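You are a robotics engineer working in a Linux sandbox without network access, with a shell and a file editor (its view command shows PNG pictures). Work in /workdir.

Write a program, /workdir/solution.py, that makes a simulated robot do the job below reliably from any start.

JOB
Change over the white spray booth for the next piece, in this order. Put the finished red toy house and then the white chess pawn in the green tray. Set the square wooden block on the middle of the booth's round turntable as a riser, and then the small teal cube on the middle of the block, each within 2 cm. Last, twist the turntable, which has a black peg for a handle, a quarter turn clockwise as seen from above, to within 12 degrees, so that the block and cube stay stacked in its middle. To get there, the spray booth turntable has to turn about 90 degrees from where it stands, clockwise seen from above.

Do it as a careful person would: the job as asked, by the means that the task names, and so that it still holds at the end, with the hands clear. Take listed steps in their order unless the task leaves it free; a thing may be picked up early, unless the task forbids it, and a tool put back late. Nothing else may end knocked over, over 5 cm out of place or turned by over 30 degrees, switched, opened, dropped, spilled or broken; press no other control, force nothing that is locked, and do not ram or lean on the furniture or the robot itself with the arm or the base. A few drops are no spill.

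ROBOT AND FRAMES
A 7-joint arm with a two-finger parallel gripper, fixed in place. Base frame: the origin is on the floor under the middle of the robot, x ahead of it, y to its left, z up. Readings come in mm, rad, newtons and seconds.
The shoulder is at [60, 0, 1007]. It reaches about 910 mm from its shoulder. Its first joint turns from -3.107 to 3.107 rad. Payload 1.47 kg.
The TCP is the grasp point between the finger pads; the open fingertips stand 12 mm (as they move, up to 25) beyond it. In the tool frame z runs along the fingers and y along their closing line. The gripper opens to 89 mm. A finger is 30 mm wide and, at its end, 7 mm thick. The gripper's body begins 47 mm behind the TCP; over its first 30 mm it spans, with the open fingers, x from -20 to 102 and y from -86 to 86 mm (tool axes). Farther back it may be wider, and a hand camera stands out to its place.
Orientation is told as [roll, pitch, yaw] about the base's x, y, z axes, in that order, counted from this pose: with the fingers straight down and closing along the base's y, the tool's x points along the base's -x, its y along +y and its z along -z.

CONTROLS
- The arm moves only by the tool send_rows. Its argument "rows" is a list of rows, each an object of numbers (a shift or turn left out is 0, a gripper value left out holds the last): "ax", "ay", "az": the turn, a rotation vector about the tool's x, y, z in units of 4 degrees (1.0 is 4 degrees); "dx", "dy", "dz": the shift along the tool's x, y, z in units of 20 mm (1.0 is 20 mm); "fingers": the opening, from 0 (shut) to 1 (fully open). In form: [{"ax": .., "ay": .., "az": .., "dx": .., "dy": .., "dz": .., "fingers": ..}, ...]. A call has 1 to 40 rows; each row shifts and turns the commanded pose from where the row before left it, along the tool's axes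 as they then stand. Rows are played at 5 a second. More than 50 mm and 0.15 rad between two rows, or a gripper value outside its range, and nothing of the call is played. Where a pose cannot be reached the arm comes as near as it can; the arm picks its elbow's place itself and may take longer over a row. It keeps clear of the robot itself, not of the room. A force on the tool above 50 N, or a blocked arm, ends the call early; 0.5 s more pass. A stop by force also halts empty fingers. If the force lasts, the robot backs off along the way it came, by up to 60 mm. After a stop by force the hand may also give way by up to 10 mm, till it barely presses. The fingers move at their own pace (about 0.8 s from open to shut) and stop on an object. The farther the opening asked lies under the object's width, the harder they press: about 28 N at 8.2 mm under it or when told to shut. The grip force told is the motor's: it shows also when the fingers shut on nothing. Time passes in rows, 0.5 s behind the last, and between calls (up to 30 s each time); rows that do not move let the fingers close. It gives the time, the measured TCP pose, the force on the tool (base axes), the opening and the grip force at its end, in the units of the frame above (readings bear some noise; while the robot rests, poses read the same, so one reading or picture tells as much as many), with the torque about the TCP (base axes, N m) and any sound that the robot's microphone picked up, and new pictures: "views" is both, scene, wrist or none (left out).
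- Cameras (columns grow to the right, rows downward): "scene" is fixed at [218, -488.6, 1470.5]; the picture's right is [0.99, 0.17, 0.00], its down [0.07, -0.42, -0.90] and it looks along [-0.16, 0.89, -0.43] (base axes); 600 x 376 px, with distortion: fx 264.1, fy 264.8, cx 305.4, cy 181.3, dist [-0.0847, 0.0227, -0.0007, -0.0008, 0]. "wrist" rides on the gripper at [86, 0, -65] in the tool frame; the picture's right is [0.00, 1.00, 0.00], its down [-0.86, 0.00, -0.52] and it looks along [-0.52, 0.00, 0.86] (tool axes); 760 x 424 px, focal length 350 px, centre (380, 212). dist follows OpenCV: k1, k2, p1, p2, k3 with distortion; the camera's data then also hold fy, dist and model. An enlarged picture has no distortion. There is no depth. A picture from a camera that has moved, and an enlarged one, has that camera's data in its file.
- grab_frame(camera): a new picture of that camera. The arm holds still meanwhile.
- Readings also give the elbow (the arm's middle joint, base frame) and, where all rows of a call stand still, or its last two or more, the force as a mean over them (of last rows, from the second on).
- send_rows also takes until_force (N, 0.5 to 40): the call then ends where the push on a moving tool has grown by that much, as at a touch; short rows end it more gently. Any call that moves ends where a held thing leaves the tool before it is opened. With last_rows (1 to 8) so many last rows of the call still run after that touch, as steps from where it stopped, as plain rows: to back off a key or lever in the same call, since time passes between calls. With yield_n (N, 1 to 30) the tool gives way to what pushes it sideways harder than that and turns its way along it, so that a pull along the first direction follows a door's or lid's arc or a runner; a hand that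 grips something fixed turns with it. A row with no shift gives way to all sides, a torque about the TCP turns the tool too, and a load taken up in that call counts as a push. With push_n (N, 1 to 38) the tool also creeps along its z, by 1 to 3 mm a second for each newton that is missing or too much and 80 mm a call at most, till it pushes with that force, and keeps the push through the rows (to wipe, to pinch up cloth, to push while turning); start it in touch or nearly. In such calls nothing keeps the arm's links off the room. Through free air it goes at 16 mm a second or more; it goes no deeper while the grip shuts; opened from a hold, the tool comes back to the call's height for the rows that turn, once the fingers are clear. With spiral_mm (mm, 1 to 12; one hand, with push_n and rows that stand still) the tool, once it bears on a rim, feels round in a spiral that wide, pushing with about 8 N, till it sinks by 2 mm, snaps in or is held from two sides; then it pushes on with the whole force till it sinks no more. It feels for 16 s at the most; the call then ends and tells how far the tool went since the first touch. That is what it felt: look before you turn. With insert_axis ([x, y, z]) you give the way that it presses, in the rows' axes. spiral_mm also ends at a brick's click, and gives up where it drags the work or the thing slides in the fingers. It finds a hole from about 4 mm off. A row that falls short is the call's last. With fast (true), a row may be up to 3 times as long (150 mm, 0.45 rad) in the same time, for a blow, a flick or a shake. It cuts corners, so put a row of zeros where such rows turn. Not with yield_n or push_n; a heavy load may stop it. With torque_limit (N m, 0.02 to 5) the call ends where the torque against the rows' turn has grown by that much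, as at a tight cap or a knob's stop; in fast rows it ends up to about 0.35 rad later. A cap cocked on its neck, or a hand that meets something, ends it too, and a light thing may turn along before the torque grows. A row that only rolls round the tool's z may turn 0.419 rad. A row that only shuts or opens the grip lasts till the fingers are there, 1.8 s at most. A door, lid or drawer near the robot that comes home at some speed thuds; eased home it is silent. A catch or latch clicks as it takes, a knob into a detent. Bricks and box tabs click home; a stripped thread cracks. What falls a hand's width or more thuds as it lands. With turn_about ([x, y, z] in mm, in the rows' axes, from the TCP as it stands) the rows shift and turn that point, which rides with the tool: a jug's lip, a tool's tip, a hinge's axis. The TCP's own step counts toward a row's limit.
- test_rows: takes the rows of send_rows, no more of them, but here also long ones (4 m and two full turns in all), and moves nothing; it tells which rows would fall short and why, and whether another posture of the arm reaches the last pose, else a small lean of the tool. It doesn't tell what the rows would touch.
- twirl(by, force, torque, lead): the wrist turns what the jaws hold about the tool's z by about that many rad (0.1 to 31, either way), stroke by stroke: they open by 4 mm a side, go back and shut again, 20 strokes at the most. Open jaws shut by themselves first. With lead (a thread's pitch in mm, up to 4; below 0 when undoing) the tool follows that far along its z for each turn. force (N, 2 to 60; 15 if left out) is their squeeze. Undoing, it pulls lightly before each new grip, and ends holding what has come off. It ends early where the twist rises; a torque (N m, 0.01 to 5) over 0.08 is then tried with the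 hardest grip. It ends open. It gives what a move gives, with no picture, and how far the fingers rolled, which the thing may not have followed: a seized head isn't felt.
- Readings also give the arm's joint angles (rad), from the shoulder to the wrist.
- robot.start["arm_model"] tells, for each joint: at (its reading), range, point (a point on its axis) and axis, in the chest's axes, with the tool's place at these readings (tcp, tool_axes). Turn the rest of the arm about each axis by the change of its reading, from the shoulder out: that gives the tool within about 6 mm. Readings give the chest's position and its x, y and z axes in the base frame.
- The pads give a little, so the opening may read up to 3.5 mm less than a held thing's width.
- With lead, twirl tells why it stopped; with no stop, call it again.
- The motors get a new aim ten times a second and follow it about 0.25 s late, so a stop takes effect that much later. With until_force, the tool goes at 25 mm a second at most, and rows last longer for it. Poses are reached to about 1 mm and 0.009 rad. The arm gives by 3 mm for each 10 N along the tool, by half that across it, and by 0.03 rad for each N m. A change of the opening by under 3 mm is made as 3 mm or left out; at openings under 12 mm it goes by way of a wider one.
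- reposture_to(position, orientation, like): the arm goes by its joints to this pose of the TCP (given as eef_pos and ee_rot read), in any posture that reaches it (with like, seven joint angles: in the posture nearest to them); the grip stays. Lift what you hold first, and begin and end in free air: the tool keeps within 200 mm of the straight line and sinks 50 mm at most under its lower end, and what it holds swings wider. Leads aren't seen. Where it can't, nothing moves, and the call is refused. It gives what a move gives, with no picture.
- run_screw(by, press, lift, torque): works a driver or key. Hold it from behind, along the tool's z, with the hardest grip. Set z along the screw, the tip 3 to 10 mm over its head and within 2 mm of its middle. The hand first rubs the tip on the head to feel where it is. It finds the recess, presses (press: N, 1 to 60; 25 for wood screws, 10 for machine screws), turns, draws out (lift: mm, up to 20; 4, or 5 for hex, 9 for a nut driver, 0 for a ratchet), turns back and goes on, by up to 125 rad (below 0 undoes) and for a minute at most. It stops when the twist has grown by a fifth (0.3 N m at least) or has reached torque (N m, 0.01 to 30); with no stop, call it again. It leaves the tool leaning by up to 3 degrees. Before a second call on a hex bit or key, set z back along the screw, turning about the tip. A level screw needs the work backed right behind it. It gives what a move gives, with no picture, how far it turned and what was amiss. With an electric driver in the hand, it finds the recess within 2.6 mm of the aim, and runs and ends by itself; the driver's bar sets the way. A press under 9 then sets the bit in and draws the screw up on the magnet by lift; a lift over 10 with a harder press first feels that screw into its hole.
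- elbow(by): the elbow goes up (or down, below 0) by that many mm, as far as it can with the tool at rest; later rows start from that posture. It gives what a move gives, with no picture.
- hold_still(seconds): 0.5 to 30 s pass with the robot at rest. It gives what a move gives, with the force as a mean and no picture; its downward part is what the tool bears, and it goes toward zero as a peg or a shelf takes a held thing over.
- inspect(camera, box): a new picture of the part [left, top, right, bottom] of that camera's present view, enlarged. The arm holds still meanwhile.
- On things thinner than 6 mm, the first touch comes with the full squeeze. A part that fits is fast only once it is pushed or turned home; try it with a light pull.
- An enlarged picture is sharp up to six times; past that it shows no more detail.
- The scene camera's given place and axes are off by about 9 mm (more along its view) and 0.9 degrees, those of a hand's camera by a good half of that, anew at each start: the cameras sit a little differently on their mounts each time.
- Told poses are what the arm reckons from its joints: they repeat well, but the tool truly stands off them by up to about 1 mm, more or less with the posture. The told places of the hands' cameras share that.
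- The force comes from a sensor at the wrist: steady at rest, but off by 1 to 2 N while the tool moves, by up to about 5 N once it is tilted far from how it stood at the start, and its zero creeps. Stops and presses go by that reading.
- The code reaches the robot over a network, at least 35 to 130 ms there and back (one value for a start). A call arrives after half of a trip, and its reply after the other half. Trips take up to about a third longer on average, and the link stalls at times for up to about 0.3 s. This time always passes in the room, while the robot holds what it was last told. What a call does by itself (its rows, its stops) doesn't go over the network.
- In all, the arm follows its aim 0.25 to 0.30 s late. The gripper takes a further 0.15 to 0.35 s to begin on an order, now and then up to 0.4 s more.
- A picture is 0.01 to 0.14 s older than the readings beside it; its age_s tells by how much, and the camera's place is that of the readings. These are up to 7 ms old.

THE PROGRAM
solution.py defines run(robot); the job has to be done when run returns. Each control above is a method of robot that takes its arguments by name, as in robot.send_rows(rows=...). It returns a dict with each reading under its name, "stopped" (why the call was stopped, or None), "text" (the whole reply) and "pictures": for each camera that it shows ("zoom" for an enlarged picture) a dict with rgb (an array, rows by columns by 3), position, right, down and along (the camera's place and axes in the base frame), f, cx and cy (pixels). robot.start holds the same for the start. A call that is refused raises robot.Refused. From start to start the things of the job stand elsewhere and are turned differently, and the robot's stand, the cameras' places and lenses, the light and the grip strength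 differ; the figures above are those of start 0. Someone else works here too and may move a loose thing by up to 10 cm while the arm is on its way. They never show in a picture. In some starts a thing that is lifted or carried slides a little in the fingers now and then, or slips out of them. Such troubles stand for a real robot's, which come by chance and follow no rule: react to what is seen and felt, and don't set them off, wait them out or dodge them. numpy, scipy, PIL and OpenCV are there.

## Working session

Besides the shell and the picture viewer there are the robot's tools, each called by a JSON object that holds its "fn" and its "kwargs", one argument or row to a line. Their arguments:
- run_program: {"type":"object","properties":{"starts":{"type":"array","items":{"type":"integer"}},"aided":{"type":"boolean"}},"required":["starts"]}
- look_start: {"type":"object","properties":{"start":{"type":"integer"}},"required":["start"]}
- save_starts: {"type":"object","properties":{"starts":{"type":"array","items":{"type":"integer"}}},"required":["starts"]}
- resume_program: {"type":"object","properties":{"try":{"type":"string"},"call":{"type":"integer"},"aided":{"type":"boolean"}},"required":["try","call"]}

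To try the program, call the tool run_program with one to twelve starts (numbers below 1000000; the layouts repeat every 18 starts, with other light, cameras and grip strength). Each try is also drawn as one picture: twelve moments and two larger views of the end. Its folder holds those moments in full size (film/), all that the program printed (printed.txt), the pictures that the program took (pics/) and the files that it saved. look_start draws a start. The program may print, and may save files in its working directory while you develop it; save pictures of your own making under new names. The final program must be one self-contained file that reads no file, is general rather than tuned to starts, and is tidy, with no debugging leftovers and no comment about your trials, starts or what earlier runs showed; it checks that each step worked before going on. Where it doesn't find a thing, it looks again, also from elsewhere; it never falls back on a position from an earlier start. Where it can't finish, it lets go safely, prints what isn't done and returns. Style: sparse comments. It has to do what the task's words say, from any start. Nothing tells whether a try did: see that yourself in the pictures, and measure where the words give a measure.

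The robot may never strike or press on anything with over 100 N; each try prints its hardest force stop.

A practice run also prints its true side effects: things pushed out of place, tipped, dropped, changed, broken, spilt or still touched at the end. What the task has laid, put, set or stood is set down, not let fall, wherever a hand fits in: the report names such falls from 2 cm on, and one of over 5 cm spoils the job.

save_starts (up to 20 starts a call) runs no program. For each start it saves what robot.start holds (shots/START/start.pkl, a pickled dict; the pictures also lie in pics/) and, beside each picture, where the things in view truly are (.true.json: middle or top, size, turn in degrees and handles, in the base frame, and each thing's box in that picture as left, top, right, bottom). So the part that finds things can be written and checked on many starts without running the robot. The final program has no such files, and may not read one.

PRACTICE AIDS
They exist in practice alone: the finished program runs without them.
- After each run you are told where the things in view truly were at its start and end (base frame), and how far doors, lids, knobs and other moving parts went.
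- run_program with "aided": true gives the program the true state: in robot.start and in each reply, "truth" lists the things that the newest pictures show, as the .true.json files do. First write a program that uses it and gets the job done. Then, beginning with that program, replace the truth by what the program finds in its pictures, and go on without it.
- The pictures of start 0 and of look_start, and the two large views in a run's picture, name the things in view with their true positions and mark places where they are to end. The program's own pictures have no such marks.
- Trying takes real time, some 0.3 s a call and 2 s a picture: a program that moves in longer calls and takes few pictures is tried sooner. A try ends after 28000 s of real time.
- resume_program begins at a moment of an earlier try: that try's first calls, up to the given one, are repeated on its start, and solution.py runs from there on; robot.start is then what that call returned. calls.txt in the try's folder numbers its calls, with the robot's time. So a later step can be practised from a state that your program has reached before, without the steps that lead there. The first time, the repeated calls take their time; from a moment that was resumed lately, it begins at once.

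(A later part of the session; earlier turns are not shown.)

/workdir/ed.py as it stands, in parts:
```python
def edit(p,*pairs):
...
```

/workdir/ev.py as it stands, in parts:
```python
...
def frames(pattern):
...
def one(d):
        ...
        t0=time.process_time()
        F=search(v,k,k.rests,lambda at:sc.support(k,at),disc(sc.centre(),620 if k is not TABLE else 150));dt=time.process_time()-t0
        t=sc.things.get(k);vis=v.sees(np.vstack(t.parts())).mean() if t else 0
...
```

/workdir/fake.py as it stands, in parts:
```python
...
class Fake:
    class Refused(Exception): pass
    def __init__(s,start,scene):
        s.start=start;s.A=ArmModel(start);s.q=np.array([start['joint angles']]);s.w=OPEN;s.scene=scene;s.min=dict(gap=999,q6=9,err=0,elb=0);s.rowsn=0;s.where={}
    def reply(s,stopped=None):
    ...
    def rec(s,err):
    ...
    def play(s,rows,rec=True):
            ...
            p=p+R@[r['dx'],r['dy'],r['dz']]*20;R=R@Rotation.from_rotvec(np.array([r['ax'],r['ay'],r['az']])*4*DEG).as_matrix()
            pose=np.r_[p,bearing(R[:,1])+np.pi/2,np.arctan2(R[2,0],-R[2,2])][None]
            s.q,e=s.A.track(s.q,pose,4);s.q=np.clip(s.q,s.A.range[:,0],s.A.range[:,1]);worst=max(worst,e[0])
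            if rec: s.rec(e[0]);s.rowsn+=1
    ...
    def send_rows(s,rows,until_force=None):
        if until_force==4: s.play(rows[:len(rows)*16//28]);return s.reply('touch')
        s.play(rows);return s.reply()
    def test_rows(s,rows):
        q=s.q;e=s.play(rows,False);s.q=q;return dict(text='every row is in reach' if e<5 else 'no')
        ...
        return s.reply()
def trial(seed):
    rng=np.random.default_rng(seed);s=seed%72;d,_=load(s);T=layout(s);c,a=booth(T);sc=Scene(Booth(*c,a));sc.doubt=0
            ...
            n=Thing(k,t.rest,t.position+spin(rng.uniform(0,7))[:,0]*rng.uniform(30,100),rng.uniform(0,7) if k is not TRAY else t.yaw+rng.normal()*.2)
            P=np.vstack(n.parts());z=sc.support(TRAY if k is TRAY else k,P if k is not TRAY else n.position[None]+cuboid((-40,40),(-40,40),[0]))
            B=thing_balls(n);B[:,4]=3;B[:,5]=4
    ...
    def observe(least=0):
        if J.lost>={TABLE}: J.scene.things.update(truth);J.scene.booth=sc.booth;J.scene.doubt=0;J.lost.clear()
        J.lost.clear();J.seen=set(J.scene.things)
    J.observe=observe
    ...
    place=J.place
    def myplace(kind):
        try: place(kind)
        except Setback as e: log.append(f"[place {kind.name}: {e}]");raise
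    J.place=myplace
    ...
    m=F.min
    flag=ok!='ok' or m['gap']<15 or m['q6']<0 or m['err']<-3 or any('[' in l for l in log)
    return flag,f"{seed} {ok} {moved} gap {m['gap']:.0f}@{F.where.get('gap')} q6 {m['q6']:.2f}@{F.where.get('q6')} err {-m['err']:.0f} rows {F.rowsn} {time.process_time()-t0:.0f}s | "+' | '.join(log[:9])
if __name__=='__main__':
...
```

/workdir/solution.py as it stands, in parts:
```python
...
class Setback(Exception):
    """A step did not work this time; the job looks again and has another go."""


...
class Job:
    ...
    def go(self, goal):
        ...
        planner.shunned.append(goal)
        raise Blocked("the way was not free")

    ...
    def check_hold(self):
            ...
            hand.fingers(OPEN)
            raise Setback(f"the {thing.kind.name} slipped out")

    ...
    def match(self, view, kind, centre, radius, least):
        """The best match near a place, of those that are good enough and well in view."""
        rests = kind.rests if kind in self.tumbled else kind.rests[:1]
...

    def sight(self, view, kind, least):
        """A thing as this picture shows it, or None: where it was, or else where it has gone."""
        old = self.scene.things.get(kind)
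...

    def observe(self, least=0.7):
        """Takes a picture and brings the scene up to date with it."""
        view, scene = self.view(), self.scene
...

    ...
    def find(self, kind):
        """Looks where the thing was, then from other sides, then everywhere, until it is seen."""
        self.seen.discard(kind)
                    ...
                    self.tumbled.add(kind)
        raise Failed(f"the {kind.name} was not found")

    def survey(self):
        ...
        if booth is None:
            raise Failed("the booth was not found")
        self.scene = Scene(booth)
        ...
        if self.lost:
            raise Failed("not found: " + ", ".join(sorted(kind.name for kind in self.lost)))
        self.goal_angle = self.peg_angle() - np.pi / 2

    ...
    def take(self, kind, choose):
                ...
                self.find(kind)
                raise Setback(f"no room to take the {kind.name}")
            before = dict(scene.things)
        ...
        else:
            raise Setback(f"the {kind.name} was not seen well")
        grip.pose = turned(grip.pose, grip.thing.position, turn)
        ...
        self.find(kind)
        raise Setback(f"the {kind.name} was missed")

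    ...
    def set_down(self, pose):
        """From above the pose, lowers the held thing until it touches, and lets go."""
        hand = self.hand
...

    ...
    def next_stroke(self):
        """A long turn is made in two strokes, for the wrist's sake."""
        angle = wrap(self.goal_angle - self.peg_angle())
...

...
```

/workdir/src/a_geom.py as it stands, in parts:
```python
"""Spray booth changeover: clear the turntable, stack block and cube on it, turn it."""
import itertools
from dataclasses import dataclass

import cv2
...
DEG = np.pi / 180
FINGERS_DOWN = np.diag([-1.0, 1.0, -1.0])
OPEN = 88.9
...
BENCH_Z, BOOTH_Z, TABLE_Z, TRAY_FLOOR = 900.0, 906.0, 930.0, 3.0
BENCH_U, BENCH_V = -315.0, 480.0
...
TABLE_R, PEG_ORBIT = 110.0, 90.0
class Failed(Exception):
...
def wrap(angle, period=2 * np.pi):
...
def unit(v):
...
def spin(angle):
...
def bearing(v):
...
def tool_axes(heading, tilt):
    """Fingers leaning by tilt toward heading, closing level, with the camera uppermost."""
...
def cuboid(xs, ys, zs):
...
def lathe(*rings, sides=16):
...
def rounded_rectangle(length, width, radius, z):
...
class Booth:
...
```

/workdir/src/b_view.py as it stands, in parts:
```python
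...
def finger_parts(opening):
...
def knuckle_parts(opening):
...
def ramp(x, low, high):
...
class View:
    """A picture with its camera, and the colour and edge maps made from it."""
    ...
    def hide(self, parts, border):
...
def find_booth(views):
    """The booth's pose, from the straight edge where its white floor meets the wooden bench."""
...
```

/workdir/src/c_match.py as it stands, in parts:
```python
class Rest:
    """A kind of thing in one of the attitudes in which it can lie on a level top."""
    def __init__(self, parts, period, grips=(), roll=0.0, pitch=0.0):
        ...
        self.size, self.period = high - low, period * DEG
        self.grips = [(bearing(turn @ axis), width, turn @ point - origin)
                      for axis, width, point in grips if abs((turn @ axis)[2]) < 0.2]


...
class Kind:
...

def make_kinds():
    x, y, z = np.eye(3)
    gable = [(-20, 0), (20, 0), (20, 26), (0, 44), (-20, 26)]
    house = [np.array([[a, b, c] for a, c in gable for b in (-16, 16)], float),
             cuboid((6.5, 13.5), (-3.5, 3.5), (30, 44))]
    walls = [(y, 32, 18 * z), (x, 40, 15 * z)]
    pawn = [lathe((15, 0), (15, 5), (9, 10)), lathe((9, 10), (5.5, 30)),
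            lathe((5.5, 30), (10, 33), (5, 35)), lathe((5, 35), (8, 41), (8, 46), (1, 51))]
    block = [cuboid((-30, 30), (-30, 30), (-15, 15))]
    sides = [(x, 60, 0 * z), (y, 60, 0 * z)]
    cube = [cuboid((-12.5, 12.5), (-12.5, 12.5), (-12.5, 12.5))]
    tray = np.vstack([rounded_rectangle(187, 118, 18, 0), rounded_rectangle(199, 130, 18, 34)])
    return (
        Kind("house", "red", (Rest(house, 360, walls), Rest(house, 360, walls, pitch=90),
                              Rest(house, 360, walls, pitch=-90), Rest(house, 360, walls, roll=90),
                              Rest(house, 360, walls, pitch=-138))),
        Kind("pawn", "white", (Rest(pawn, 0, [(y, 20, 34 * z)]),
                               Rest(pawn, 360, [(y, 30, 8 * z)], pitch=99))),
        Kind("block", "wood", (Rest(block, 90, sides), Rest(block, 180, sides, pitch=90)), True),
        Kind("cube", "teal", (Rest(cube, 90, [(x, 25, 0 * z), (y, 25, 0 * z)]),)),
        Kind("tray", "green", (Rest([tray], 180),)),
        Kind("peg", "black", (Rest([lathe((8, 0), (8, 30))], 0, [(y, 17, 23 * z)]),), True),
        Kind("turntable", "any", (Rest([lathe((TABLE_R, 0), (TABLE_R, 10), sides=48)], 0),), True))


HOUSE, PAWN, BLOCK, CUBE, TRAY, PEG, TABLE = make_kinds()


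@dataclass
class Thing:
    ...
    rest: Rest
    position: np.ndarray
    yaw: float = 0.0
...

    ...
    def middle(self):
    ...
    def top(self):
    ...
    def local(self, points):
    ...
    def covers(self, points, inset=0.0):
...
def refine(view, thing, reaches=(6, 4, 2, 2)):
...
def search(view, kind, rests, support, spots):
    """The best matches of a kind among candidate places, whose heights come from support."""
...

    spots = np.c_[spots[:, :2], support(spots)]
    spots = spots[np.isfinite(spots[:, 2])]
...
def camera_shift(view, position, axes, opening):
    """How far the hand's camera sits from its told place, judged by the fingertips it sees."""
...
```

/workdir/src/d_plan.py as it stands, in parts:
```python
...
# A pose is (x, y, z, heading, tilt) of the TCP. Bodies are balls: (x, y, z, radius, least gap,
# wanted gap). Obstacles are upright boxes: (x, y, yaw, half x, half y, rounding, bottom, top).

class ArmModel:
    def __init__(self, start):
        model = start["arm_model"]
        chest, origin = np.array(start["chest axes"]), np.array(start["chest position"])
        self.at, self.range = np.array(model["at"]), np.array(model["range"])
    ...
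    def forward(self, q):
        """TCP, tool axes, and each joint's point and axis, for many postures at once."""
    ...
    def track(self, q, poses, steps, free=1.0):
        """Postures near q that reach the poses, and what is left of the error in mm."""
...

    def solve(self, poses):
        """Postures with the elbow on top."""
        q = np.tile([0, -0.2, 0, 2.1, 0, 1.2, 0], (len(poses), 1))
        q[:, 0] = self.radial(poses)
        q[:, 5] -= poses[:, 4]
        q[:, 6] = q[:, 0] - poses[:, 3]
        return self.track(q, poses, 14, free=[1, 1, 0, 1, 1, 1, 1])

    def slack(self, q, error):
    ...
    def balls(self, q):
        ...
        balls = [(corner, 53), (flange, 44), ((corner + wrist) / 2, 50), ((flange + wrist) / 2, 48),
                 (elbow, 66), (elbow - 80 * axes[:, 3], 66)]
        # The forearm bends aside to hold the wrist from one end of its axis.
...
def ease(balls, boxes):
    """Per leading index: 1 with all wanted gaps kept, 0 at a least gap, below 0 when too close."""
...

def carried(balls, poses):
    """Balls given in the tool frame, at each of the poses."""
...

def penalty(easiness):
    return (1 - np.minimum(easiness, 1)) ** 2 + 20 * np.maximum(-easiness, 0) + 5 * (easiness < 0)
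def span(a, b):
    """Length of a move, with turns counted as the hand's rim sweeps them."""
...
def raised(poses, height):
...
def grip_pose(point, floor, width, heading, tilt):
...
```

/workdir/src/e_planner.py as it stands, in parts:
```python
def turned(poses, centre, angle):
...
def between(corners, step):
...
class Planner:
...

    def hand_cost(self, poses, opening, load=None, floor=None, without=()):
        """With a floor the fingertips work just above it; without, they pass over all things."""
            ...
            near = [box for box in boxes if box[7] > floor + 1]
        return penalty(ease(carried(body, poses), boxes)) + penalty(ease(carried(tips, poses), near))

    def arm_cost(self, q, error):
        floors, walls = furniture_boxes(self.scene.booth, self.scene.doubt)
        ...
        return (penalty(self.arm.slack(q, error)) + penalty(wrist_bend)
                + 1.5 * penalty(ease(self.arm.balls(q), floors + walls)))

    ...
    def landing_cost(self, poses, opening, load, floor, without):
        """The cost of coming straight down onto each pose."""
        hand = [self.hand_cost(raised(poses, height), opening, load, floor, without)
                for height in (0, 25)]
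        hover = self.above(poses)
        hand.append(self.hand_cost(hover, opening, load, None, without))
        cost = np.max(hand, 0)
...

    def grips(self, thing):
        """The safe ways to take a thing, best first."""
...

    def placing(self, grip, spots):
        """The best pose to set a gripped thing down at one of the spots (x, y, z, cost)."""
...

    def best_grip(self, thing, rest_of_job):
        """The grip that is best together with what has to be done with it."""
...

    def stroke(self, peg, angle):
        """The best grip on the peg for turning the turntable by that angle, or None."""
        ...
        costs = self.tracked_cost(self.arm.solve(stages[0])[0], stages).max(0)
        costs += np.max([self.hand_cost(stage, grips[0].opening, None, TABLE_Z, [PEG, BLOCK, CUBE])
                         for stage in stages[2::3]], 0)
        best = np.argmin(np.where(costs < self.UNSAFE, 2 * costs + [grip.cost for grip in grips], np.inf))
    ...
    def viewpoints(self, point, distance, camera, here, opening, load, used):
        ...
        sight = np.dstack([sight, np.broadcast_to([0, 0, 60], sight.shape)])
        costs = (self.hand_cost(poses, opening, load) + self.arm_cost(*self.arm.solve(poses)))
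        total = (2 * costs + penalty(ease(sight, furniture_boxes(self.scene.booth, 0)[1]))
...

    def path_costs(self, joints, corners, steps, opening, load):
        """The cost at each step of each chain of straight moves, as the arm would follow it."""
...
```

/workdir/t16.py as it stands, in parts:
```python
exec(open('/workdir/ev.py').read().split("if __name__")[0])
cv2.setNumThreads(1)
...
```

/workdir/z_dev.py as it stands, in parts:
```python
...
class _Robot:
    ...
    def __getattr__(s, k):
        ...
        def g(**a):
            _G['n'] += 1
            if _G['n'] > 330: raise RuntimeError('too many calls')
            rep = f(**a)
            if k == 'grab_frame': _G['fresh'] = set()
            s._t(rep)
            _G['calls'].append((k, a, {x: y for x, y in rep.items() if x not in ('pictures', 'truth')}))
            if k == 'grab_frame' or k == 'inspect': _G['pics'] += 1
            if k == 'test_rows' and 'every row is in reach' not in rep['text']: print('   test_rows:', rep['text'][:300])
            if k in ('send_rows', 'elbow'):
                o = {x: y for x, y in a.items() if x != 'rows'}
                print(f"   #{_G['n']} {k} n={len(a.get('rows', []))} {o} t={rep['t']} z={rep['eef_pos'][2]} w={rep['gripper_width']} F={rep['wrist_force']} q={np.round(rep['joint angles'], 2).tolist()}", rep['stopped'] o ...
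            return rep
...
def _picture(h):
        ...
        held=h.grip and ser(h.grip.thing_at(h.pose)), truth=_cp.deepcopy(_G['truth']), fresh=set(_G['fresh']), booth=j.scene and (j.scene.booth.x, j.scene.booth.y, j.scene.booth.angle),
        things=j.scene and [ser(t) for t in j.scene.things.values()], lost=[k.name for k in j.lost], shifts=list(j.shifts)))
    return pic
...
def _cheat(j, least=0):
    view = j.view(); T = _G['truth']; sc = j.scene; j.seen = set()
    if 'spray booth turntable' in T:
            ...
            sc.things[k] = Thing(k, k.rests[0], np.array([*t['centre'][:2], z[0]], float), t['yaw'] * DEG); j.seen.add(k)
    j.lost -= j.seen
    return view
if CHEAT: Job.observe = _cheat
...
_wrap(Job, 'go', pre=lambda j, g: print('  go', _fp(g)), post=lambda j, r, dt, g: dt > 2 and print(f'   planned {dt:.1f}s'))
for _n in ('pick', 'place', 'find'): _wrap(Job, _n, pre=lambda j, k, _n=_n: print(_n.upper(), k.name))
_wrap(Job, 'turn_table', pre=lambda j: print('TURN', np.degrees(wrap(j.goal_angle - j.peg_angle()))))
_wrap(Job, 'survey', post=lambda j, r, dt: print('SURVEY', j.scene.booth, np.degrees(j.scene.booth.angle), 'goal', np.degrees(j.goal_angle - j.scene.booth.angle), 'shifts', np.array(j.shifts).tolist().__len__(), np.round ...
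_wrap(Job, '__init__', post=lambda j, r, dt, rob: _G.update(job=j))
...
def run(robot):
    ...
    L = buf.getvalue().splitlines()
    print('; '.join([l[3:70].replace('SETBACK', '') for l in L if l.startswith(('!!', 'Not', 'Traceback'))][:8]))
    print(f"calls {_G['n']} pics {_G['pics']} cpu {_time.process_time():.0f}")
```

View /workdir/a.png

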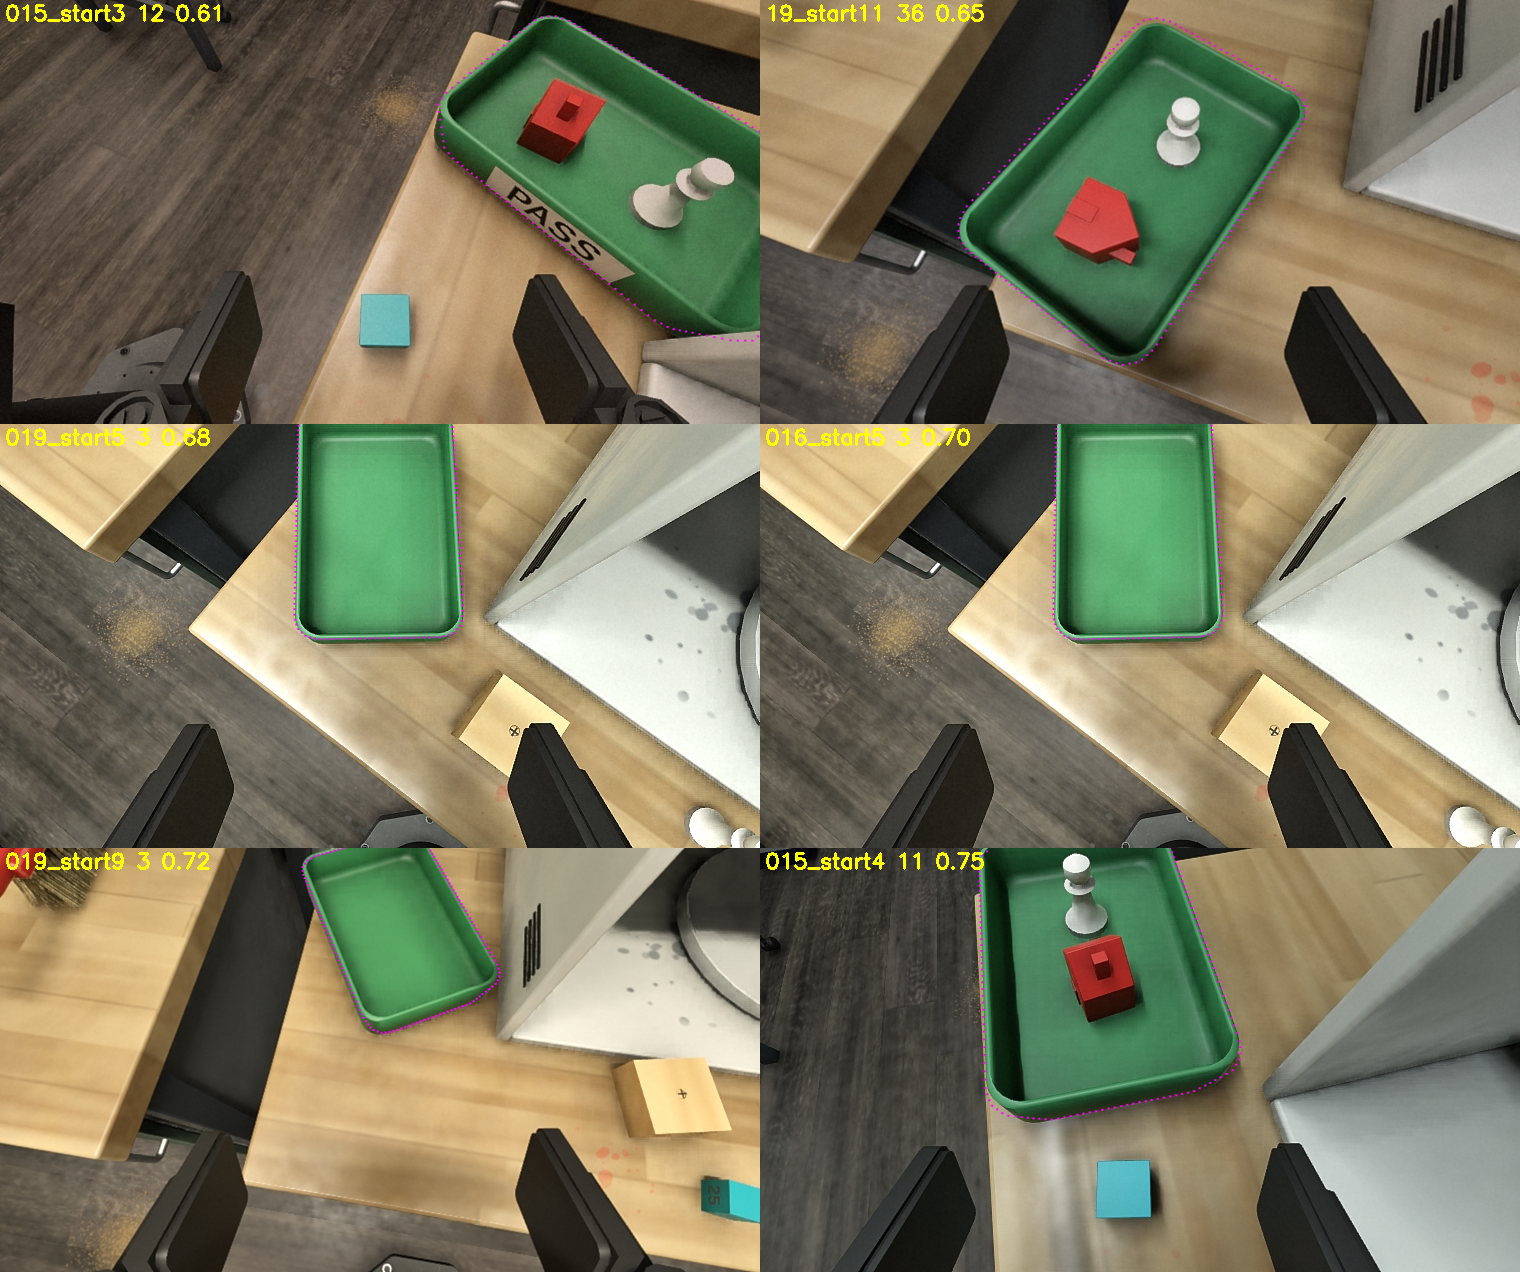

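```bash
cd /workdir && cp -r src src_v1 && python3 - <<'EOF'
from ed import edit
edit('src/c_match.py',
("""        self.grips = [(bearing(turn @ axis), width, turn @ point - origin)
                      for axis, width, point in grips if abs((turn @ axis)[2]) < 0.2]""",
"""        self.grips = [(bearing(turn @ axis), width, turn @ point - origin, cost)
                      for axis, width, point, cost in grips if abs((turn @ axis)[2]) < 0.2]"""),
(("def make_kinds():", "HOUSE, PAWN, BLOCK"), '''def make_kinds():
    """Shapes are lists of convex parts; a grip is (closing axis, width, point, cost)."""
    x, y, z = np.eye(3)
    gable = [(-20, 0), (20, 0), (20, 26), (0, 44), (-20, 26)]
    house = [np.array([[a, b, c] for a, c in gable for b in (-16, 16)], float),
             cuboid((6.5, 13.5), (-3.5, 3.5), (30, 44))]
    walls = [(y, 32, 18 * z, 0), (x, 40, 15 * z, 0), (z, 44, 22 * z, 1.5)]
    pawn = [lathe((15, 0), (15, 5), (9, 10)), lathe((9, 10), (5.5, 30)),
            lathe((5.5, 30), (10, 33), (5, 35)), lathe((5, 35), (8, 41), (8, 46), (1, 51))]
    block = [cuboid((-30, 30), (-30, 30), (-15, 15))]
    sides = [(x, 60, 0 * z, 0), (y, 60, 0 * z, 0)]
    cube = [cuboid((-12.5, 12.5), (-12.5, 12.5), (-12.5, 12.5))]
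    tray = np.vstack([rounded_rectangle(187, 118, 18, 0), rounded_rectangle(199, 130, 18, 34)])
    table = lathe((TABLE_R, 0), (TABLE_R, 10), sides=48)
    return (
        Kind("house", "red", (Rest(house, 360, walls), Rest(house, 360, walls, pitch=90),
                              Rest(house, 360, walls, pitch=-90), Rest(house, 360, walls, roll=90),
                              Rest(house, 360, walls, pitch=-138))),
        Kind("pawn", "white", (
            Rest(pawn, 0, [(y, 20, 34 * z, 0)]),
            Rest(pawn, 360, [(y, 30, 8 * z, 0), (z, 52, 25 * z, 1.5)], pitch=99))),
        Kind("block", "wood", (Rest(block, 90, sides), Rest(block, 180, sides, pitch=90)), True),
        Kind("cube", "teal", (Rest(cube, 90, [(x, 25, 0 * z, 0), (y, 25, 0 * z, 0)]),)),
        Kind("tray", "green", (Rest([tray], 180),)),
        Kind("peg", "black", (Rest([lathe((8, 0), (8, 30))], 0, [(y, 17, 23 * z, 0)]),), True),
        Kind("turntable", "any", (Rest([table], 0),), True))


'''))
edit('src/d_plan.py',
("""# wanted gap). Obstacles are upright boxes: (x, y, yaw, half x, half y, rounding, bottom, top).
""", """# wanted gap). Obstacles are upright boxes: (x, y, yaw, half x, half y, rounding, bottom, top).

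STAND_MAST = (-120, 170, 0, 30, 30, 30, 0, 1700)

"""),
("""    def solve(self, poses):
        \"\"\"Postures with the elbow on top.\"\"\"
        q = np.tile([0, -0.2, 0, 2.1, 0, 1.2, 0], (len(poses), 1))
        q[:, 0] = self.radial(poses)
        q[:, 5] -= poses[:, 4]
        q[:, 6] = q[:, 0] - poses[:, 3]
        return self.track(q, poses, 14, free=[1, 1, 0, 1, 1, 1, 1])
""", """    def solve(self, poses):
        \"\"\"Postures with the elbow on top.\"\"\"
        q = np.tile([0, -0.2, 0, 2.1, 0, 1.2, 0], (len(poses), 1))
        q[:, 0] = self.radial(poses)
        q[:, 5] -= poses[:, 4]
        q[:, 6] = q[:, 0] - poses[:, 3]
        return self.track(q, poses, 14, self.NO_SWIVEL)
"""),
("class ArmModel:\n", "class ArmModel:\n    NO_SWIVEL = (1, 1, 0, 1, 1, 1, 1)\n\n"),
("(elbow, 66), (elbow - 80 * axes[:, 3], 66)]", "*[(elbow - aside * axes[:, 3], 66) for aside in (0, 45, 90)]]"),
(("def carried(balls, poses):", "def penalty"), '''def frames(poses):
    return poses[:, :3], tool_axes(poses[:, 3], poses[:, 4])


def carried(balls, places, axes):
    """Balls given in the tool frame, at each of the tool's places."""
    out = np.tile(balls, (len(places), 1, 1))
    out[..., :3] = balls[:, :3] @ axes.transpose(0, 2, 1) + places[:, None]
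    return out


'''))
edit('src/e_planner.py',
("def hand_cost(self, poses, opening,", "def hand_cost(self, tool, opening,"),
("penalty(ease(carried(body, poses), boxes)) + penalty(ease(carried(tips, poses), near))",
 "(penalty(ease(carried(body, *tool), boxes))\n                + penalty(ease(carried(tips, *tool), near)))"),
("def arm_cost(self, q, error):", "def arm_cost(self, q, error=0.0):"),
("ease(self.arm.balls(q), floors + walls)", "ease(self.arm.balls(q), floors + walls + [STAND_MAST])"),
("self.hand_cost(raised(poses, height), opening", "self.hand_cost(frames(raised(poses, height)), opening"),
("hand.append(self.hand_cost(hover, opening", "hand.append(self.hand_cost(frames(hover), opening"),
(("    def grips(self, thing):", "    def placing"), '''    def grips(self, thing, tight=False):
        """The safe ways to take a thing, best first; tight ones also reach over a low step."""
        radial, floor, grips = self.arm.radial(thing.position), thing.position[2] + 6 * tight, []
        for (axis, width, point, cost), spare in itertools.product(
                thing.rest.grips, (14, 8) if tight else (26, 14)):
            turns = np.arange(0, 360, 15) if thing.rest.period == 0 else np.array([-90, 90])
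            headings = radial + wrap(thing.yaw + axis + turns * DEG - radial)
            options = cuboid(headings, np.arange(10, 61, 5) * DEG, (0, -1, 1))
            point, opening = thing.position + spin(thing.yaw) @ point, min(width + spare, OPEN)
            poses = np.array([grip_pose(point + spin(heading)[:, 0] * slide * width / 5,
                                        floor, width, heading, tilt)
                              for heading, tilt, slide in options])
            risks = self.landing_cost(poses, opening, None, floor, [thing.kind])
            costs = (risks + cost + 0.3 * np.abs(options[:, 2]) + (poses[:, 4] - 0.45) ** 2
                     + (26 - spare) / 48)
            grips += [Grip(thing, poses[k], width, opening, costs[k])
                      for k in np.flatnonzero(risks < self.UNSAFE)]
        if not grips and not tight:
            return self.grips(thing, True)
        return sorted(grips, key=lambda grip: grip.cost)

'''),
("np.max([self.hand_cost(stage, grips[0].opening, None, TABLE_Z, [PEG, BLOCK, CUBE])\n                         for stage in stages[2::3]], 0)",
 "np.max([self.hand_cost(frames(stage), grips[0].opening, None, TABLE_Z,\n                                        [PEG, BLOCK, CUBE]) for stage in stages[2::3]], 0)"),
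("costs = (self.hand_cost(poses, opening, load) + self.arm_cost(*self.arm.solve(poses)))",
 "costs = self.hand_cost(frames(poses), opening, load) + self.arm_cost(*self.arm.solve(poses))"),
(("    def path_costs(", None), '''    def path_costs(self, stations, steps, opening, load):
        """Risks at each step, and the whole cost, of chains of even moves of the joints."""
        q = np.concatenate([stations[:1]] + [np.linspace(a, b, steps + 1)[1:]
                                             for a, b in zip(stations, stations[1:])])
        tool = self.arm.forward(np.vstack(q))[:2]
        risks = self.arm_cost(np.vstack(q)) + self.hand_cost(tool, opening, load)
        risks, places = risks.reshape(q.shape[:2]), tool[0].reshape(*q.shape[:2], 3)
        total = (risks[1:].max(0) + 2 * risks.mean(0)
                 + np.linalg.norm(np.diff(places, axis=0), axis=2).sum(0) / 600
                 + np.linalg.norm(np.diff(stations, axis=0), axis=2).sum(0) / 5)
        return risks, total if load is None else total + self.carrying_cost(places).mean(0)

    def route(self, here, joints, goal, opening, load, breadth):
        """Postures that lead safely to the goal, directly or by two stations, or None."""
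        mean = np.linspace(here, goal, 4)
        even = np.linspace(joints, self.arm.solve(goal[None])[0][0], 4)
        steps = int(np.clip(span(here, goal) / 70 + 2, 3, 12))
        risks = self.path_costs(even[:, None], steps, opening, load)[0][:, 0]
        allowed = max(self.UNSAFE, risks[0] + 0.5)
        if breadth == 1 and (load is None or span(here, goal) < 150):
            if risks.max() < min(allowed, max(risks[0], risks[-1]) + 0.1):
                return even[3:]
        best, spread = mean[1:3], np.tile([30, 30, 30, 0.2, 0.15], (2, 1)) * breadth
        mean, stations = best, np.repeat(even[:, None], 70, 1)
        for _ in range(3 + breadth):
            poses = mean[:, None] + spread[:, None] * self.random.standard_normal((2, 70, 5))
            poses[:, 0], poses[:, 1] = best, mean
            stations[1:3] = self.arm.track(np.repeat(even[1:3], 70, 0), np.vstack(poses), 6,
                                           self.arm.NO_SWIVEL)[0].reshape(2, 70, 7)
            risks, total = self.path_costs(stations, steps, opening, load)
            order = np.argsort(total)
            best, elite = poses[:, order[0]], poses[:, order[:10]]
            mean, spread = elite.mean(1), 0.7 * elite.std(1) + 0.25 * spread
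        return stations[1:, order[0]] if risks[:, order[0]].max() < allowed else None
'''))
EOF
cat > src/f_job.py <<'EOF'


# ---------------------------------------------------------------- acting

class Setback(Exception):
    """A step did not work this time; the job looks again and has another go."""


class Blocked(Setback):
    pass


class Hand:
    """The robot's calls, and what they last told. Moves return False if they fell short."""

    def __init__(self, robot):
        self.robot, self.arm, self.grip = robot, ArmModel(robot.start), None
        self.note(robot.start)
        picture = robot.start["pictures"]["wrist"]
        self.camera = ((picture["position"] - self.position) @ self.axes,
                       np.array([picture[key] for key in ("right", "down", "along")]) @ self.axes)

    def note(self, reply):
        self.position, self.joints = np.array(reply["eef_pos"]), np.array(reply["joint angles"])
        self.axes = Rotation.from_euler("xyz", reply["ee_rot"]).as_matrix() @ FINGERS_DOWN
        self.width, self.stopped = reply["gripper_width"], reply.get("stopped")
        about = self.arm.radial(self.position) - self.joints[4] - self.joints[6]
        heading = about + wrap(bearing(self.axes[:, 1]) + np.pi / 2 - about)
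        self.pose = np.r_[self.position, heading, np.arctan2(self.axes[2, 0], -self.axes[2, 2])]
        return not self.stopped and not self.dropped()

    def dropped(self):
        return self.grip is not None and self.width < 0.3 * self.grip.width

    def load(self):
        return self.grip.load() if self.grip else None

    def parts(self):
        return [part @ self.axes.T + self.position
                for part in finger_parts(self.width) + knuckle_parts(self.width)]

    def send(self, places, axes, **limits):
        rows = []
        for start, end, old, new in zip([self.position, *places], places, [self.axes, *axes], axes):
            shift = (end - start) @ old / 20
            turn = Rotation.from_matrix(old.T @ new).as_rotvec() / (4 * DEG)
            rows.append(dict(zip(("dx", "dy", "dz", "ax", "ay", "az"), map(float, [*shift, *turn]))))
        return all(self.note(self.robot.send_rows(rows=rows[first:first + 40], **limits))
                   for first in range(0, len(rows), 40))

    def follow(self, corners, step, **limits):
        """Moves the tool through the poses in straight lines."""
        return self.send(*frames(between(np.vstack([self.pose, corners]), step)), **limits)

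    def hop(self, posture):
        """Moves the joints evenly to a posture, which leaves the elbow no choice."""
        (place,), (axes,) = self.arm.forward(posture[None])[:2]
        orientation = Rotation.from_matrix(axes @ FINGERS_DOWN).as_euler("xyz")
        try:
            return self.note(self.robot.reposture_to(
                position=place.tolist(), orientation=orientation.tolist(), like=posture.tolist()))
        except self.robot.Refused:
            self.stopped = None
            return False

    def carry(self, posture):
        """Takes the way of a hop, but slowly, setting the elbow right as it drifts."""
        count = int(np.abs(posture - self.joints).max() / 0.45) + 1
        for station in np.linspace(self.joints, posture, count + 1)[1:]:
            (place,), (axes,) = self.arm.forward(station[None])[:2]
            turn = Rotation.from_matrix(self.axes.T @ axes).magnitude()
            rows = int(max(np.linalg.norm(place - self.position) / 18, turn / 0.08)) + 1
            way = self.arm.forward(np.linspace(self.joints, station, rows + 1)[1:])
            if not self.send(*way[:2]):
                return False
            if np.abs(station - self.joints).max() > 0.15 and not self.hop(station):
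                return False
        return True

    def fingers(self, opening):
        if abs(opening - self.width) > 3:
            self.note(self.robot.send_rows(rows=[{"fingers": min(opening / OPEN, 1.0)}]))

    def picture(self):
        self.note(self.robot.hold_still(seconds=0.5))
        return self.robot.grab_frame(camera="wrist")["pictures"]["wrist"]


class Job:
    STEPS = {HOUSE: "put the house in the tray", PAWN: "put the pawn in the tray",
             BLOCK: "set the block on the turntable", CUBE: "set the cube on the block",
             PEG: "turn the turntable"}
    BASES = {HOUSE: TRAY, PAWN: TRAY, BLOCK: TABLE, CUBE: BLOCK, PEG: TABLE}
    # Places (u, v) from which, taken together, the whole work area is seen.
    STATIONS = ((0, 0), (-230, 170), (-150, 390), (-230, -170), (-230, 0), (60, 150), (60, -150),
                (-230, -350), (-10, 400))

    def __init__(self, robot):
        self.hand = Hand(robot)
        self.scene = self.planner = self.goal_angle = None
        self.tolerance, self.giving_up = 12.0, False
        self.camera_shifts, self.centres = [], []
        self.lost = {TABLE, PEG, TRAY, BLOCK, CUBE, HOUSE, PAWN}
        self.seen = set()      # in the last picture
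        self.checked = set()   # seen since the hand last touched anything
        self.tumbled = set()   # may lie on a side
        self.fallen = set()    # dropped and not set down since

    # Moving

    def go(self, goal):
        hand = self.hand
        for breadth in (1, 2, 3):
            route = self.planner.route(hand.pose, hand.joints, goal, hand.width, hand.load(), breadth)
            if route is None:
                continue
            for posture in route:
                before = hand.joints
                if not (hand.carry(posture) if hand.grip else hand.hop(posture)):
                    break
            else:
                return
            self.check_hold()
            if hand.stopped:
                hand.hop(before)
                self.check_hold()
                break
        self.planner.shunned.append(goal)
        raise Blocked("the way was not free")

    def rise(self):
        hover = self.planner.above(self.hand.pose)
        self.hand.follow([hover], 10)
        self.check_hold(hover)

    def check_hold(self, hover=None):
        hand = self.hand
        if not hand.dropped():
            return
        thing, hand.grip = hand.grip.thing_at(hand.pose), None
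        height = self.scene.support(thing.kind, thing.position[None])[0]
        thing.position[2] = np.nan_to_num(height, nan=BENCH_Z)
        self.scene.things[thing.kind] = thing
        for state in (self.lost, self.tumbled, self.fallen):
            state.add(thing.kind)
        self.checked.clear()
        if hover is not None:
            hand.follow([hover], 10)
        hand.fingers(OPEN)
        raise Setback(f"the {thing.kind.name} slipped out")

    # Looking

    def view(self, picture):
        hand, shifts = self.hand, self.camera_shifts
        if not hand.grip and len(shifts) < 4:
            shift, confidence = camera_shift(View(picture), hand.position, hand.axes, hand.width)
            if confidence > 0.78:
                shifts.append(shift)
        view = View(picture, hand.axes @ np.median(shifts or [np.zeros(3)], 0))
        view.hide(hand.parts(), 6 if shifts else 25)
        if hand.grip:
            view.hide([hand.grip.in_tool(part) @ hand.axes.T + hand.position
                       for part in hand.grip.thing.parts()], 18)
        return view

    def match(self, view, kind, centre, radius, least):
        """The best match near a place, of those that are good enough and well in view."""
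        rests = kind.rests if kind in self.tumbled else kind.rests[:1]
        found = search(view, kind, rests, self.scene.support, disc(centre, radius))
        least, in_view = (0.7 * least, 0.6) if kind in (TRAY, TABLE) else (least, 0.85)
        return next((thing for thing in found if thing.score > least and thing.share > in_view), None)

    def sight(self, view, kind, least):
        """A thing as this picture shows it, or None: where it was, or else where it has gone."""
        old = self.scene.things.get(kind)
        if kind in self.lost:
            return self.match(view, kind, self.scene.centre(), 620, least)
        if old is None:
            return None
        same = refine(view, old, (10, 6, 4, 2, 2))
        if same.score < 0.75 or kind in self.tumbled:
            better = self.match(view, kind, old.position, 130, least)
            if better and better.score > same.score - 0.02:
                return better
        if same.score < 0.5:
            return None
        return same if same.share > (0.55 if kind is TRAY else 0.85) else old

    def observe(self, least=0.7):
        """Takes a picture and brings the scene up to date with it."""
        picture, scene = self.hand.picture(), self.scene
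        self.check_hold()
        view, self.seen = self.view(picture), set()
        if len(self.centres) < 3 and not self.hand.grip:
            table = self.match(view, TABLE, scene.centre(), 10 + 2 * scene.doubt, least)
            if table:
                self.centres.append(table.position)
                table.position = np.mean(self.centres, 0)
                scene.booth, scene.doubt = Booth(*table.position[:2], scene.booth.angle), 0.0
                scene.things[TABLE] = table
                self.lost.discard(TABLE)
        for kind in () if TABLE in self.lost else (PEG, TRAY, BLOCK, CUBE, HOUSE, PAWN):
            thing = self.sight(view, kind, least)
            if thing:
                scene.things[kind] = thing
                self.seen.add(kind)
        self.lost -= self.seen
        self.checked |= self.seen
        return view

    def look_at(self, point, distance, used, least):
        hand = self.hand
        for pose in self.planner.viewpoints(point, distance, hand.camera, hand.pose, hand.width,
                                            hand.load(), used):
            used.append(pose)
            with suppress(Blocked):
                self.go(pose)
                return self.observe(least)
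        return None

    def find(self, kind):
        """Looks where the thing was, then from other sides, then everywhere, until it is seen."""
        self.seen.discard(kind)
        old, used = self.scene.things[kind].middle(), []
        stations = sorted((self.scene.booth.base(u, v, BENCH_Z + 20) for u, v in self.STATIONS),
                          key=lambda point: np.linalg.norm(point - old))
        looks = [(old, 230), (old, 300)] + [(point, 300) for point in stations]
        for count, (least, (point, distance)) in enumerate(itertools.product((0.7, 0.58), looks)):
            self.look_at(point, distance, used, least)
            if kind in self.seen:
                return self.scene.things[kind]
            self.tumbled.add(kind)
            if count:
                self.lost.add(kind)
        raise Failed(f"the {kind.name} was not found")

    def first_views(self):
        """The first pictures: the hand turns on the spot until they show the booth."""
        hand = self.hand
        views = [self.view(hand.robot.start["pictures"]["wrist"])]
        way = np.sign(hand.arm.radial(hand.pose) - hand.pose[3])
        while find_booth(views) is None:
            if len(views) > 5 or not hand.follow([hand.pose + [0, 0, 0, way * 40 * DEG, 0]], 25):
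                raise Failed("the booth was not found")
            views.append(self.view(hand.picture()))
        return views

    def survey(self):
        views, used = self.first_views(), []
        booth = find_booth(views)
        self.scene = scene = Scene(booth)
        self.planner = Planner(self.hand.arm, scene)
        for least, (u, v) in itertools.product((0.7, 0.58), self.STATIONS):
            view = self.look_at(scene.booth.base(u, v, BENCH_Z + 20), 310, used, least)
            views += [view] if view else []
            booth = find_booth(views) or booth
            known = booth if TABLE in self.lost else scene.booth
            scene.booth = Booth(known.x, known.y, booth.angle)
            if not self.lost:
                self.find(PEG)
                self.goal_angle = self.peg_angle() - np.pi / 2
                return
        raise Failed("not found: " + ", ".join(sorted(kind.name for kind in self.lost)))

    # Judging

    def peg_angle(self):
        return bearing(self.scene.things[PEG].position - self.scene.centre())

    def stands_on(self, kind, base):
        things = self.scene.things
        if kind not in things or base not in things:
            return False
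        position, under = things[kind].position, things[base]
        if base is TRAY:
            return under.covers(position, 8) and position[2] < BENCH_Z + 15
        return under.covers(position) and abs(position[2] - under.top()) < 5

    def done(self, kind):
        base = self.BASES[kind]
        if self.goal_angle is None or {kind, base} & self.lost or kind in self.fallen:
            return False
        if kind is PEG:
            return abs(wrap(self.peg_angle() - self.goal_angle)) < 5 * DEG
        if base is TRAY or not self.stands_on(kind, base):
            return self.stands_on(kind, base)
        thing = self.scene.things[kind]
        miss = np.linalg.norm((thing.position - self.scene.things[base].position)[:2])
        return thing.rest is kind.rests[0] and miss < self.tolerance

    def undone(self):
        return [kind for kind in self.STEPS if not self.done(kind)]

    def destination(self, kind):
        """What a thing is to be set on now, and the spots (x, y, z, cost) for it."""
        booth, base = self.scene.booth, self.BASES[kind]
        if self.giving_up or kind is not self.undone()[0]:
            spots = booth.base(*cuboid((-225, -195), np.arange(-160, 170, 40), [BENCH_Z]).T)
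            return None, np.c_[spots, np.linalg.norm(spots - self.hand.position, axis=1) / 300]
        under = self.scene.things[base]
        if base is not TRAY:
            return base, np.r_[under.position[:2], under.top(), 0][None]
        x, y, _ = grid = cuboid(np.arange(-60, 61, 20), (-22, 0, 22), [TRAY_FLOOR]).T
        spots = grid.T @ spin(under.yaw).T + under.position
        u, v, _ = booth.local(spots).T
        overhang = ramp(np.maximum(BENCH_U - u, v - BENCH_V), -50, -10)
        return base, np.c_[spots, 3 * overhang + ((np.abs(x) - 35) / 80) ** 2 + (y / 60) ** 2]

    # Handling

    def moved_since(self, before):
        return max(np.linalg.norm(self.scene.things[kind].position - thing.position)
                   for kind, thing in before.items())

    def aim(self, kind, choose):
        """Hovers over a thing, and returns the grip for it as a last picture shows it."""
        things = self.scene.things
        for _ in range(4):
            grip, before = choose(things[kind]), dict(things)
            if grip is None:
                self.fallen.discard(kind)
                self.find(kind)
                raise Setback(f"no room to take the {kind.name}")
            self.go(self.planner.above(grip.pose))
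            self.observe()
            if kind not in self.seen:
                self.find(kind)
                continue
            thing, old = things[kind], grip.thing
            turn = wrap(thing.yaw - old.yaw, thing.rest.period) if thing.rest.period else 0
            if thing.rest is kind.rests[0]:
                turn = wrap(turn, np.pi)
            if self.moved_since(before) < 9 and abs(turn) < 10 * DEG and thing.rest is old.rest:
                grip.thing, grip.pose = thing, turned(grip.pose, old.position, turn)
                grip.pose[:3] += thing.position - old.position
                return grip
        raise Setback(f"the {kind.name} was not seen well")

    def take(self, kind, choose):
        """Goes down on a thing and shuts the fingers on it."""
        hand, grip = self.hand, self.aim(kind, choose)
        hand.fingers(grip.opening)
        self.checked.clear()
        if hand.follow([raised(grip.pose, 45), grip.pose], 5, until_force=7):
            hand.fingers(0)
            leeway = 14 if kind in self.tumbled else 6
            if hand.width > 10 and abs(hand.width - grip.width) < leeway:
                grip.width = hand.width
                return grip
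            hand.fingers(grip.opening)
        else:
            self.planner.shunned.append(self.planner.above(grip.pose))
        self.withdraw()
        self.find(kind)
        raise Setback(f"the {kind.name} was missed")

    def withdraw(self):
        self.rise()
        if not self.hand.stopped:
            self.hand.fingers(OPEN)
        self.observe()

    def pick(self, kind):
        planner, spots = self.planner, self.destination(kind)[1]
        self.hand.grip = self.take(kind, lambda thing: planner.best_grip(thing, spots))
        del self.scene.things[kind]
        self.rise()

    def set_down(self, pose):
        """From above the pose, lowers the held thing until it touches, and lets go."""
        hand, hover = self.hand, self.hand.pose
        self.checked.clear()
        if hand.follow([raised(pose, 16)], 4, until_force=5):
            hand.follow([raised(pose, -14)], 1.2, until_force=4)
        self.check_hold(hover)
        if not hand.stopped or hand.position[2] > pose[2] + 22:
            self.planner.shunned.append(hover)
            hand.follow([hover], 10)
            self.check_hold(hover)
            return False
        grip, hand.grip = hand.grip, None
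        self.scene.things[grip.thing.kind] = grip.thing_at(pose)
        self.fallen.discard(grip.thing.kind)
        hand.fingers(grip.width + 14)
        self.withdraw()
        return True

    def place(self):
        """Carries the held thing to its place, sets it down and sees where it stands."""
        grip = self.hand.grip
        kind, before = grip.thing.kind, dict(self.scene.things)
        base, spots = self.destination(kind)
        pose = self.planner.placing(grip, spots)[1]
        if pose is not None:
            self.go(self.planner.above(pose))
            self.observe()
            if base in (TRAY, BLOCK) and base not in self.seen:
                self.find(base)
                self.go(self.planner.above(pose))
            if self.moved_since(before) > 10:
                raise Setback("things have moved")
            if self.set_down(pose):
                if kind not in self.seen:
                    self.find(kind)
                return
        if base in (TRAY, BLOCK):
            self.find(base)
        raise Setback(f"no place to set the {kind.name} down")

    def next_stroke(self):
        """A long turn is made in two strokes, for the wrist's sake."""
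        angle = wrap(self.goal_angle - self.peg_angle())
        return angle if abs(angle) < 60 * DEG else angle / 2

    def turn_table(self):
        hand = self.hand
        grip = self.take(PEG, lambda peg: self.planner.stroke(peg, self.next_stroke()))
        angle, peg, start = self.next_stroke(), grip.thing.position, hand.pose
        centre = peg - PEG_ORBIT * unit(peg - self.scene.centre())
        angles = np.linspace(0, angle, int(abs(angle) / (2.5 * DEG)) + 2)[1:]
        hand.follow([turned(start, centre, a) for a in angles], 20)
        angle = wrap(hand.pose[3] - start[3])
        for thing in self.scene.things.values():
            if thing.position[2] > TABLE_Z - 1:
                thing.position = spin(angle) @ (thing.position - centre) + centre
                thing.yaw += angle
        # From here on only a real fault is worth taking the stack apart again.
        self.tolerance = 17.0
        hand.fingers(grip.opening)
        self.withdraw()
        if PEG not in self.seen:
            self.find(PEG)

    def advance(self):
        """Does the next thing that is due; True once all is seen to be done."""
        undone = self.undone()
        doubtful = [kind for kind in (PEG, BLOCK, CUBE, TRAY, HOUSE, PAWN)
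                    if kind in self.lost or not (undone or kind in self.checked)]
        if doubtful:
            self.find(doubtful[0])
        elif self.hand.grip:
            self.place()
        elif not undone:
            return True
        elif undone[0] is PEG:
            self.turn_table()
        elif undone[0] is BLOCK and self.stands_on(CUBE, BLOCK):
            self.pick(CUBE)
        else:
            self.pick(undone[0])
        return False

    def work(self):
        self.survey()
        reason = "the things did not stay in place"
        for _ in range(45):
            try:
                if self.advance():
                    return
            except Setback as setback:
                reason = str(setback)
        raise Failed(reason)

    def let_go(self):
        """Sets a held thing down on the bench, or failing that straight below the hand."""
        hand, self.giving_up = self.hand, True
        for attempt in range(3):
            with suppress(Setback, Failed, hand.robot.Refused):
                if hand.grip and attempt < 2:
                    self.place()
                elif hand.grip:
                    thing = hand.grip.thing_at(hand.pose)
                    drop = self.scene.support(thing.kind, thing.position[None])[0] - thing.position[2]
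                    if np.isfinite(drop):
                        self.set_down(raised(hand.pose, drop))


def run(robot):
    job = Job(robot)
    try:
        job.work()
    except (Failed, robot.Refused) as failure:
        job.let_go()
        print(f"Stopped: {failure}.")
        print("Not done: " + "; ".join(Job.STEPS[kind] for kind in job.undone()) + ".")
EOF
python3 - <<'EOF'
from ed import edit
edit('/workdir/src/a_geom.py', ("import itertools\n", "import itertools\nfrom contextlib import suppress\n"))
edit('/workdir/src/c_match.py', ("support(spots)]", "support(kind, spots)]"))
edit('/workdir/src/e_planner.py',
(("    def best_grip(", "    def stroke"), '''    def best_grip(self, thing, spots):
        """The grip that is best both for taking a thing and for setting it down, or None."""
        tilts, best, least = set(), None, np.inf
        for grip in self.grips(thing):
            if grip.cost < least and grip.pose[4] not in tilts:
                tilts.add(grip.pose[4])
                total = grip.cost + self.placing(grip, spots)[0]
                if total < least:
                    best, least = grip, total
        return best

'''))
edit('/workdir/z_dev.py',
("if k in ('send_rows', 'elbow'):", "if k in ('send_rows', 'reposture_to'):"),
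("o = {x: y for x, y in a.items() if x != 'rows'}", "o = {x: y for x, y in a.items() if x == 'until_force'}"),
("rep['stopped'] or '')", "(rep['stopped'] or '')[:60], *[('\\n!! LEANT ' + l) for l in rep['text'].splitlines() if 'leant' in l])"),
("            rep = f(**a)\n", "            try: rep = f(**a)\n            except s.Refused as e: print('!! REFUSED', k, e, np.round(a.get('like', []), 2).tolist()); raise\n"),
("if _G['n'] > 330", "if _G['n'] > 600"),
("shifts=list(j.shifts)", "shifts=list(j.camera_shifts)"),
("view = j.view()", "view = j.view(j.hand.picture())"),
("    j.lost -= j.seen\n", "    j.lost -= j.seen; j.checked |= j.seen\n"),
("for _n in ('pick', 'place', 'find'): _wrap(Job, _n, pre=lambda j, k, _n=_n: print(_n.upper(), k.name))", "for _n in ('pick', 'place', 'find'): _wrap(Job, _n, pre=lambda j, k=None, _n=_n: print(_n.upper(), (k or j.hand.grip.thing.kind).name))"),
("np.array(j.shifts).tolist().__len__(), np.round(np.median(j.shifts or", "len(j.camera_shifts), np.round(np.median(j.camera_shifts or"),
("('!!', 'Not', 'Traceback')", "('!!', 'Not', 'Stopped', 'Traceback')"))
edit('/workdir/ev.py', ("lambda at:sc.support(k,at)", "sc.support"))
edit('/workdir/fake.py',
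(("    def test_rows(", "def trial"), '''    def reposture_to(s,position,orientation,like):
        Q=np.linspace(s.q[0],like,12);B=s.A.balls(Q)[:,4:7];P=s.A.forward(Q)[0]
        if np.hypot(B[...,0]+120,B[...,1]-170).min()<90 or P[:,2].min()<min(P[0,2],P[-1,2])-50: s.refused+=1;raise s.Refused('no way')
        for q in Q[1:]: s.q=q[None];s.rec(0)
        s.hops+=1
        return s.reply()
    def hold_still(s,seconds): return s.reply()
'''),
("s.rowsn=0;", "s.rowsn=0;s.hops=0;s.refused=0;"),
("pose=np.r_[p,bearing(R[:,1])+np.pi/2,np.arctan2(R[2,0],-R[2,2])][None]\n            s.q,e=s.A.track(s.q,pose,4);",
 "assert np.linalg.norm([r['dx'],r['dy'],r['dz']])<2.5 and np.linalg.norm([r['ax'],r['ay'],r['az']])*4*DEG<.15\n            keep=tool_axes;globals()['tool_axes']=lambda *a:R[None]\n            s.q,e=s.A.track(s.q,np.r_[p,0,0][None],4);globals()['tool_axes']=keep;"),
("s.play(rows[:len(rows)*16//28])", "s.play(rows[:len(rows)*16//30])"),
("J.lost.clear();J.seen=set(J.scene.things)", "J.lost.clear();J.seen=set(J.scene.things);J.checked|=J.seen"),
("    def myplace(kind):\n        try: place(kind)\n        except Setback as e: log.append(f\"[place {kind.name}: {e}]\");raise", "    def myplace():\n        try: place()\n        except Setback as e: log.append(f\"[place: {e}]\");raise"),
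("or any('[' in l for l in log)", "or any('[' in l for l in log) or F.refused or J.planner.shunned"),
("rows {F.rowsn}", "rows {F.rowsn} hops {F.hops} ref {F.refused} shun {len(J.planner.shunned)}"))
EOF
./mk.sh; export OMP_NUM_THREADS=1 OPENBLAS_NUM_THREADS=1; time python3 fake.py 0 18 all
```

```text
multiprocessing.pool.RemoteTraceback: 
"""
Traceback (most recent call last):
  File "/workdir/fake.py", line 77, in trial
    try: J.work()
         ~~~~~~^^
  File "<string>", line 1367, in work
  File "<string>", line 1167, in survey
  File "<string>", line 1130, in look_at
  File "<string>", line 1026, in go
  File "<string>", line 896, in route
  File "<string>", line 884, in path_costs
  File "<string>", line 769, in arm_cost
  File "<string>", line 543, in slack
ValueError: setting an array element with a sequence. The requested array has an inhomogeneous shape after 1 dimensions. The detected shape was (3,) + inhomogeneous part.
"""

The above exception was the direct cause of the following exception:

Traceback (most recent call last):
  File "/workdir/fake.py", line 86, in <module>
    for flag,l in p.imap(trial,range(int(sys.argv[1]),int(sys.argv[2]))):
                  ~~~~~~^^^^^^^^^^^^^^^^^^^^^^^^^^^^^^^^^^^^^^^^^^^^^^^^
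ValueError: setting an array element with a sequence. The requested array has an inhomogeneous shape after 1 dimensions. The detected shape was (3,) + inhomogeneous part.

real	0m1.007s
user	0m1.009s
sys	0m0.249s
```

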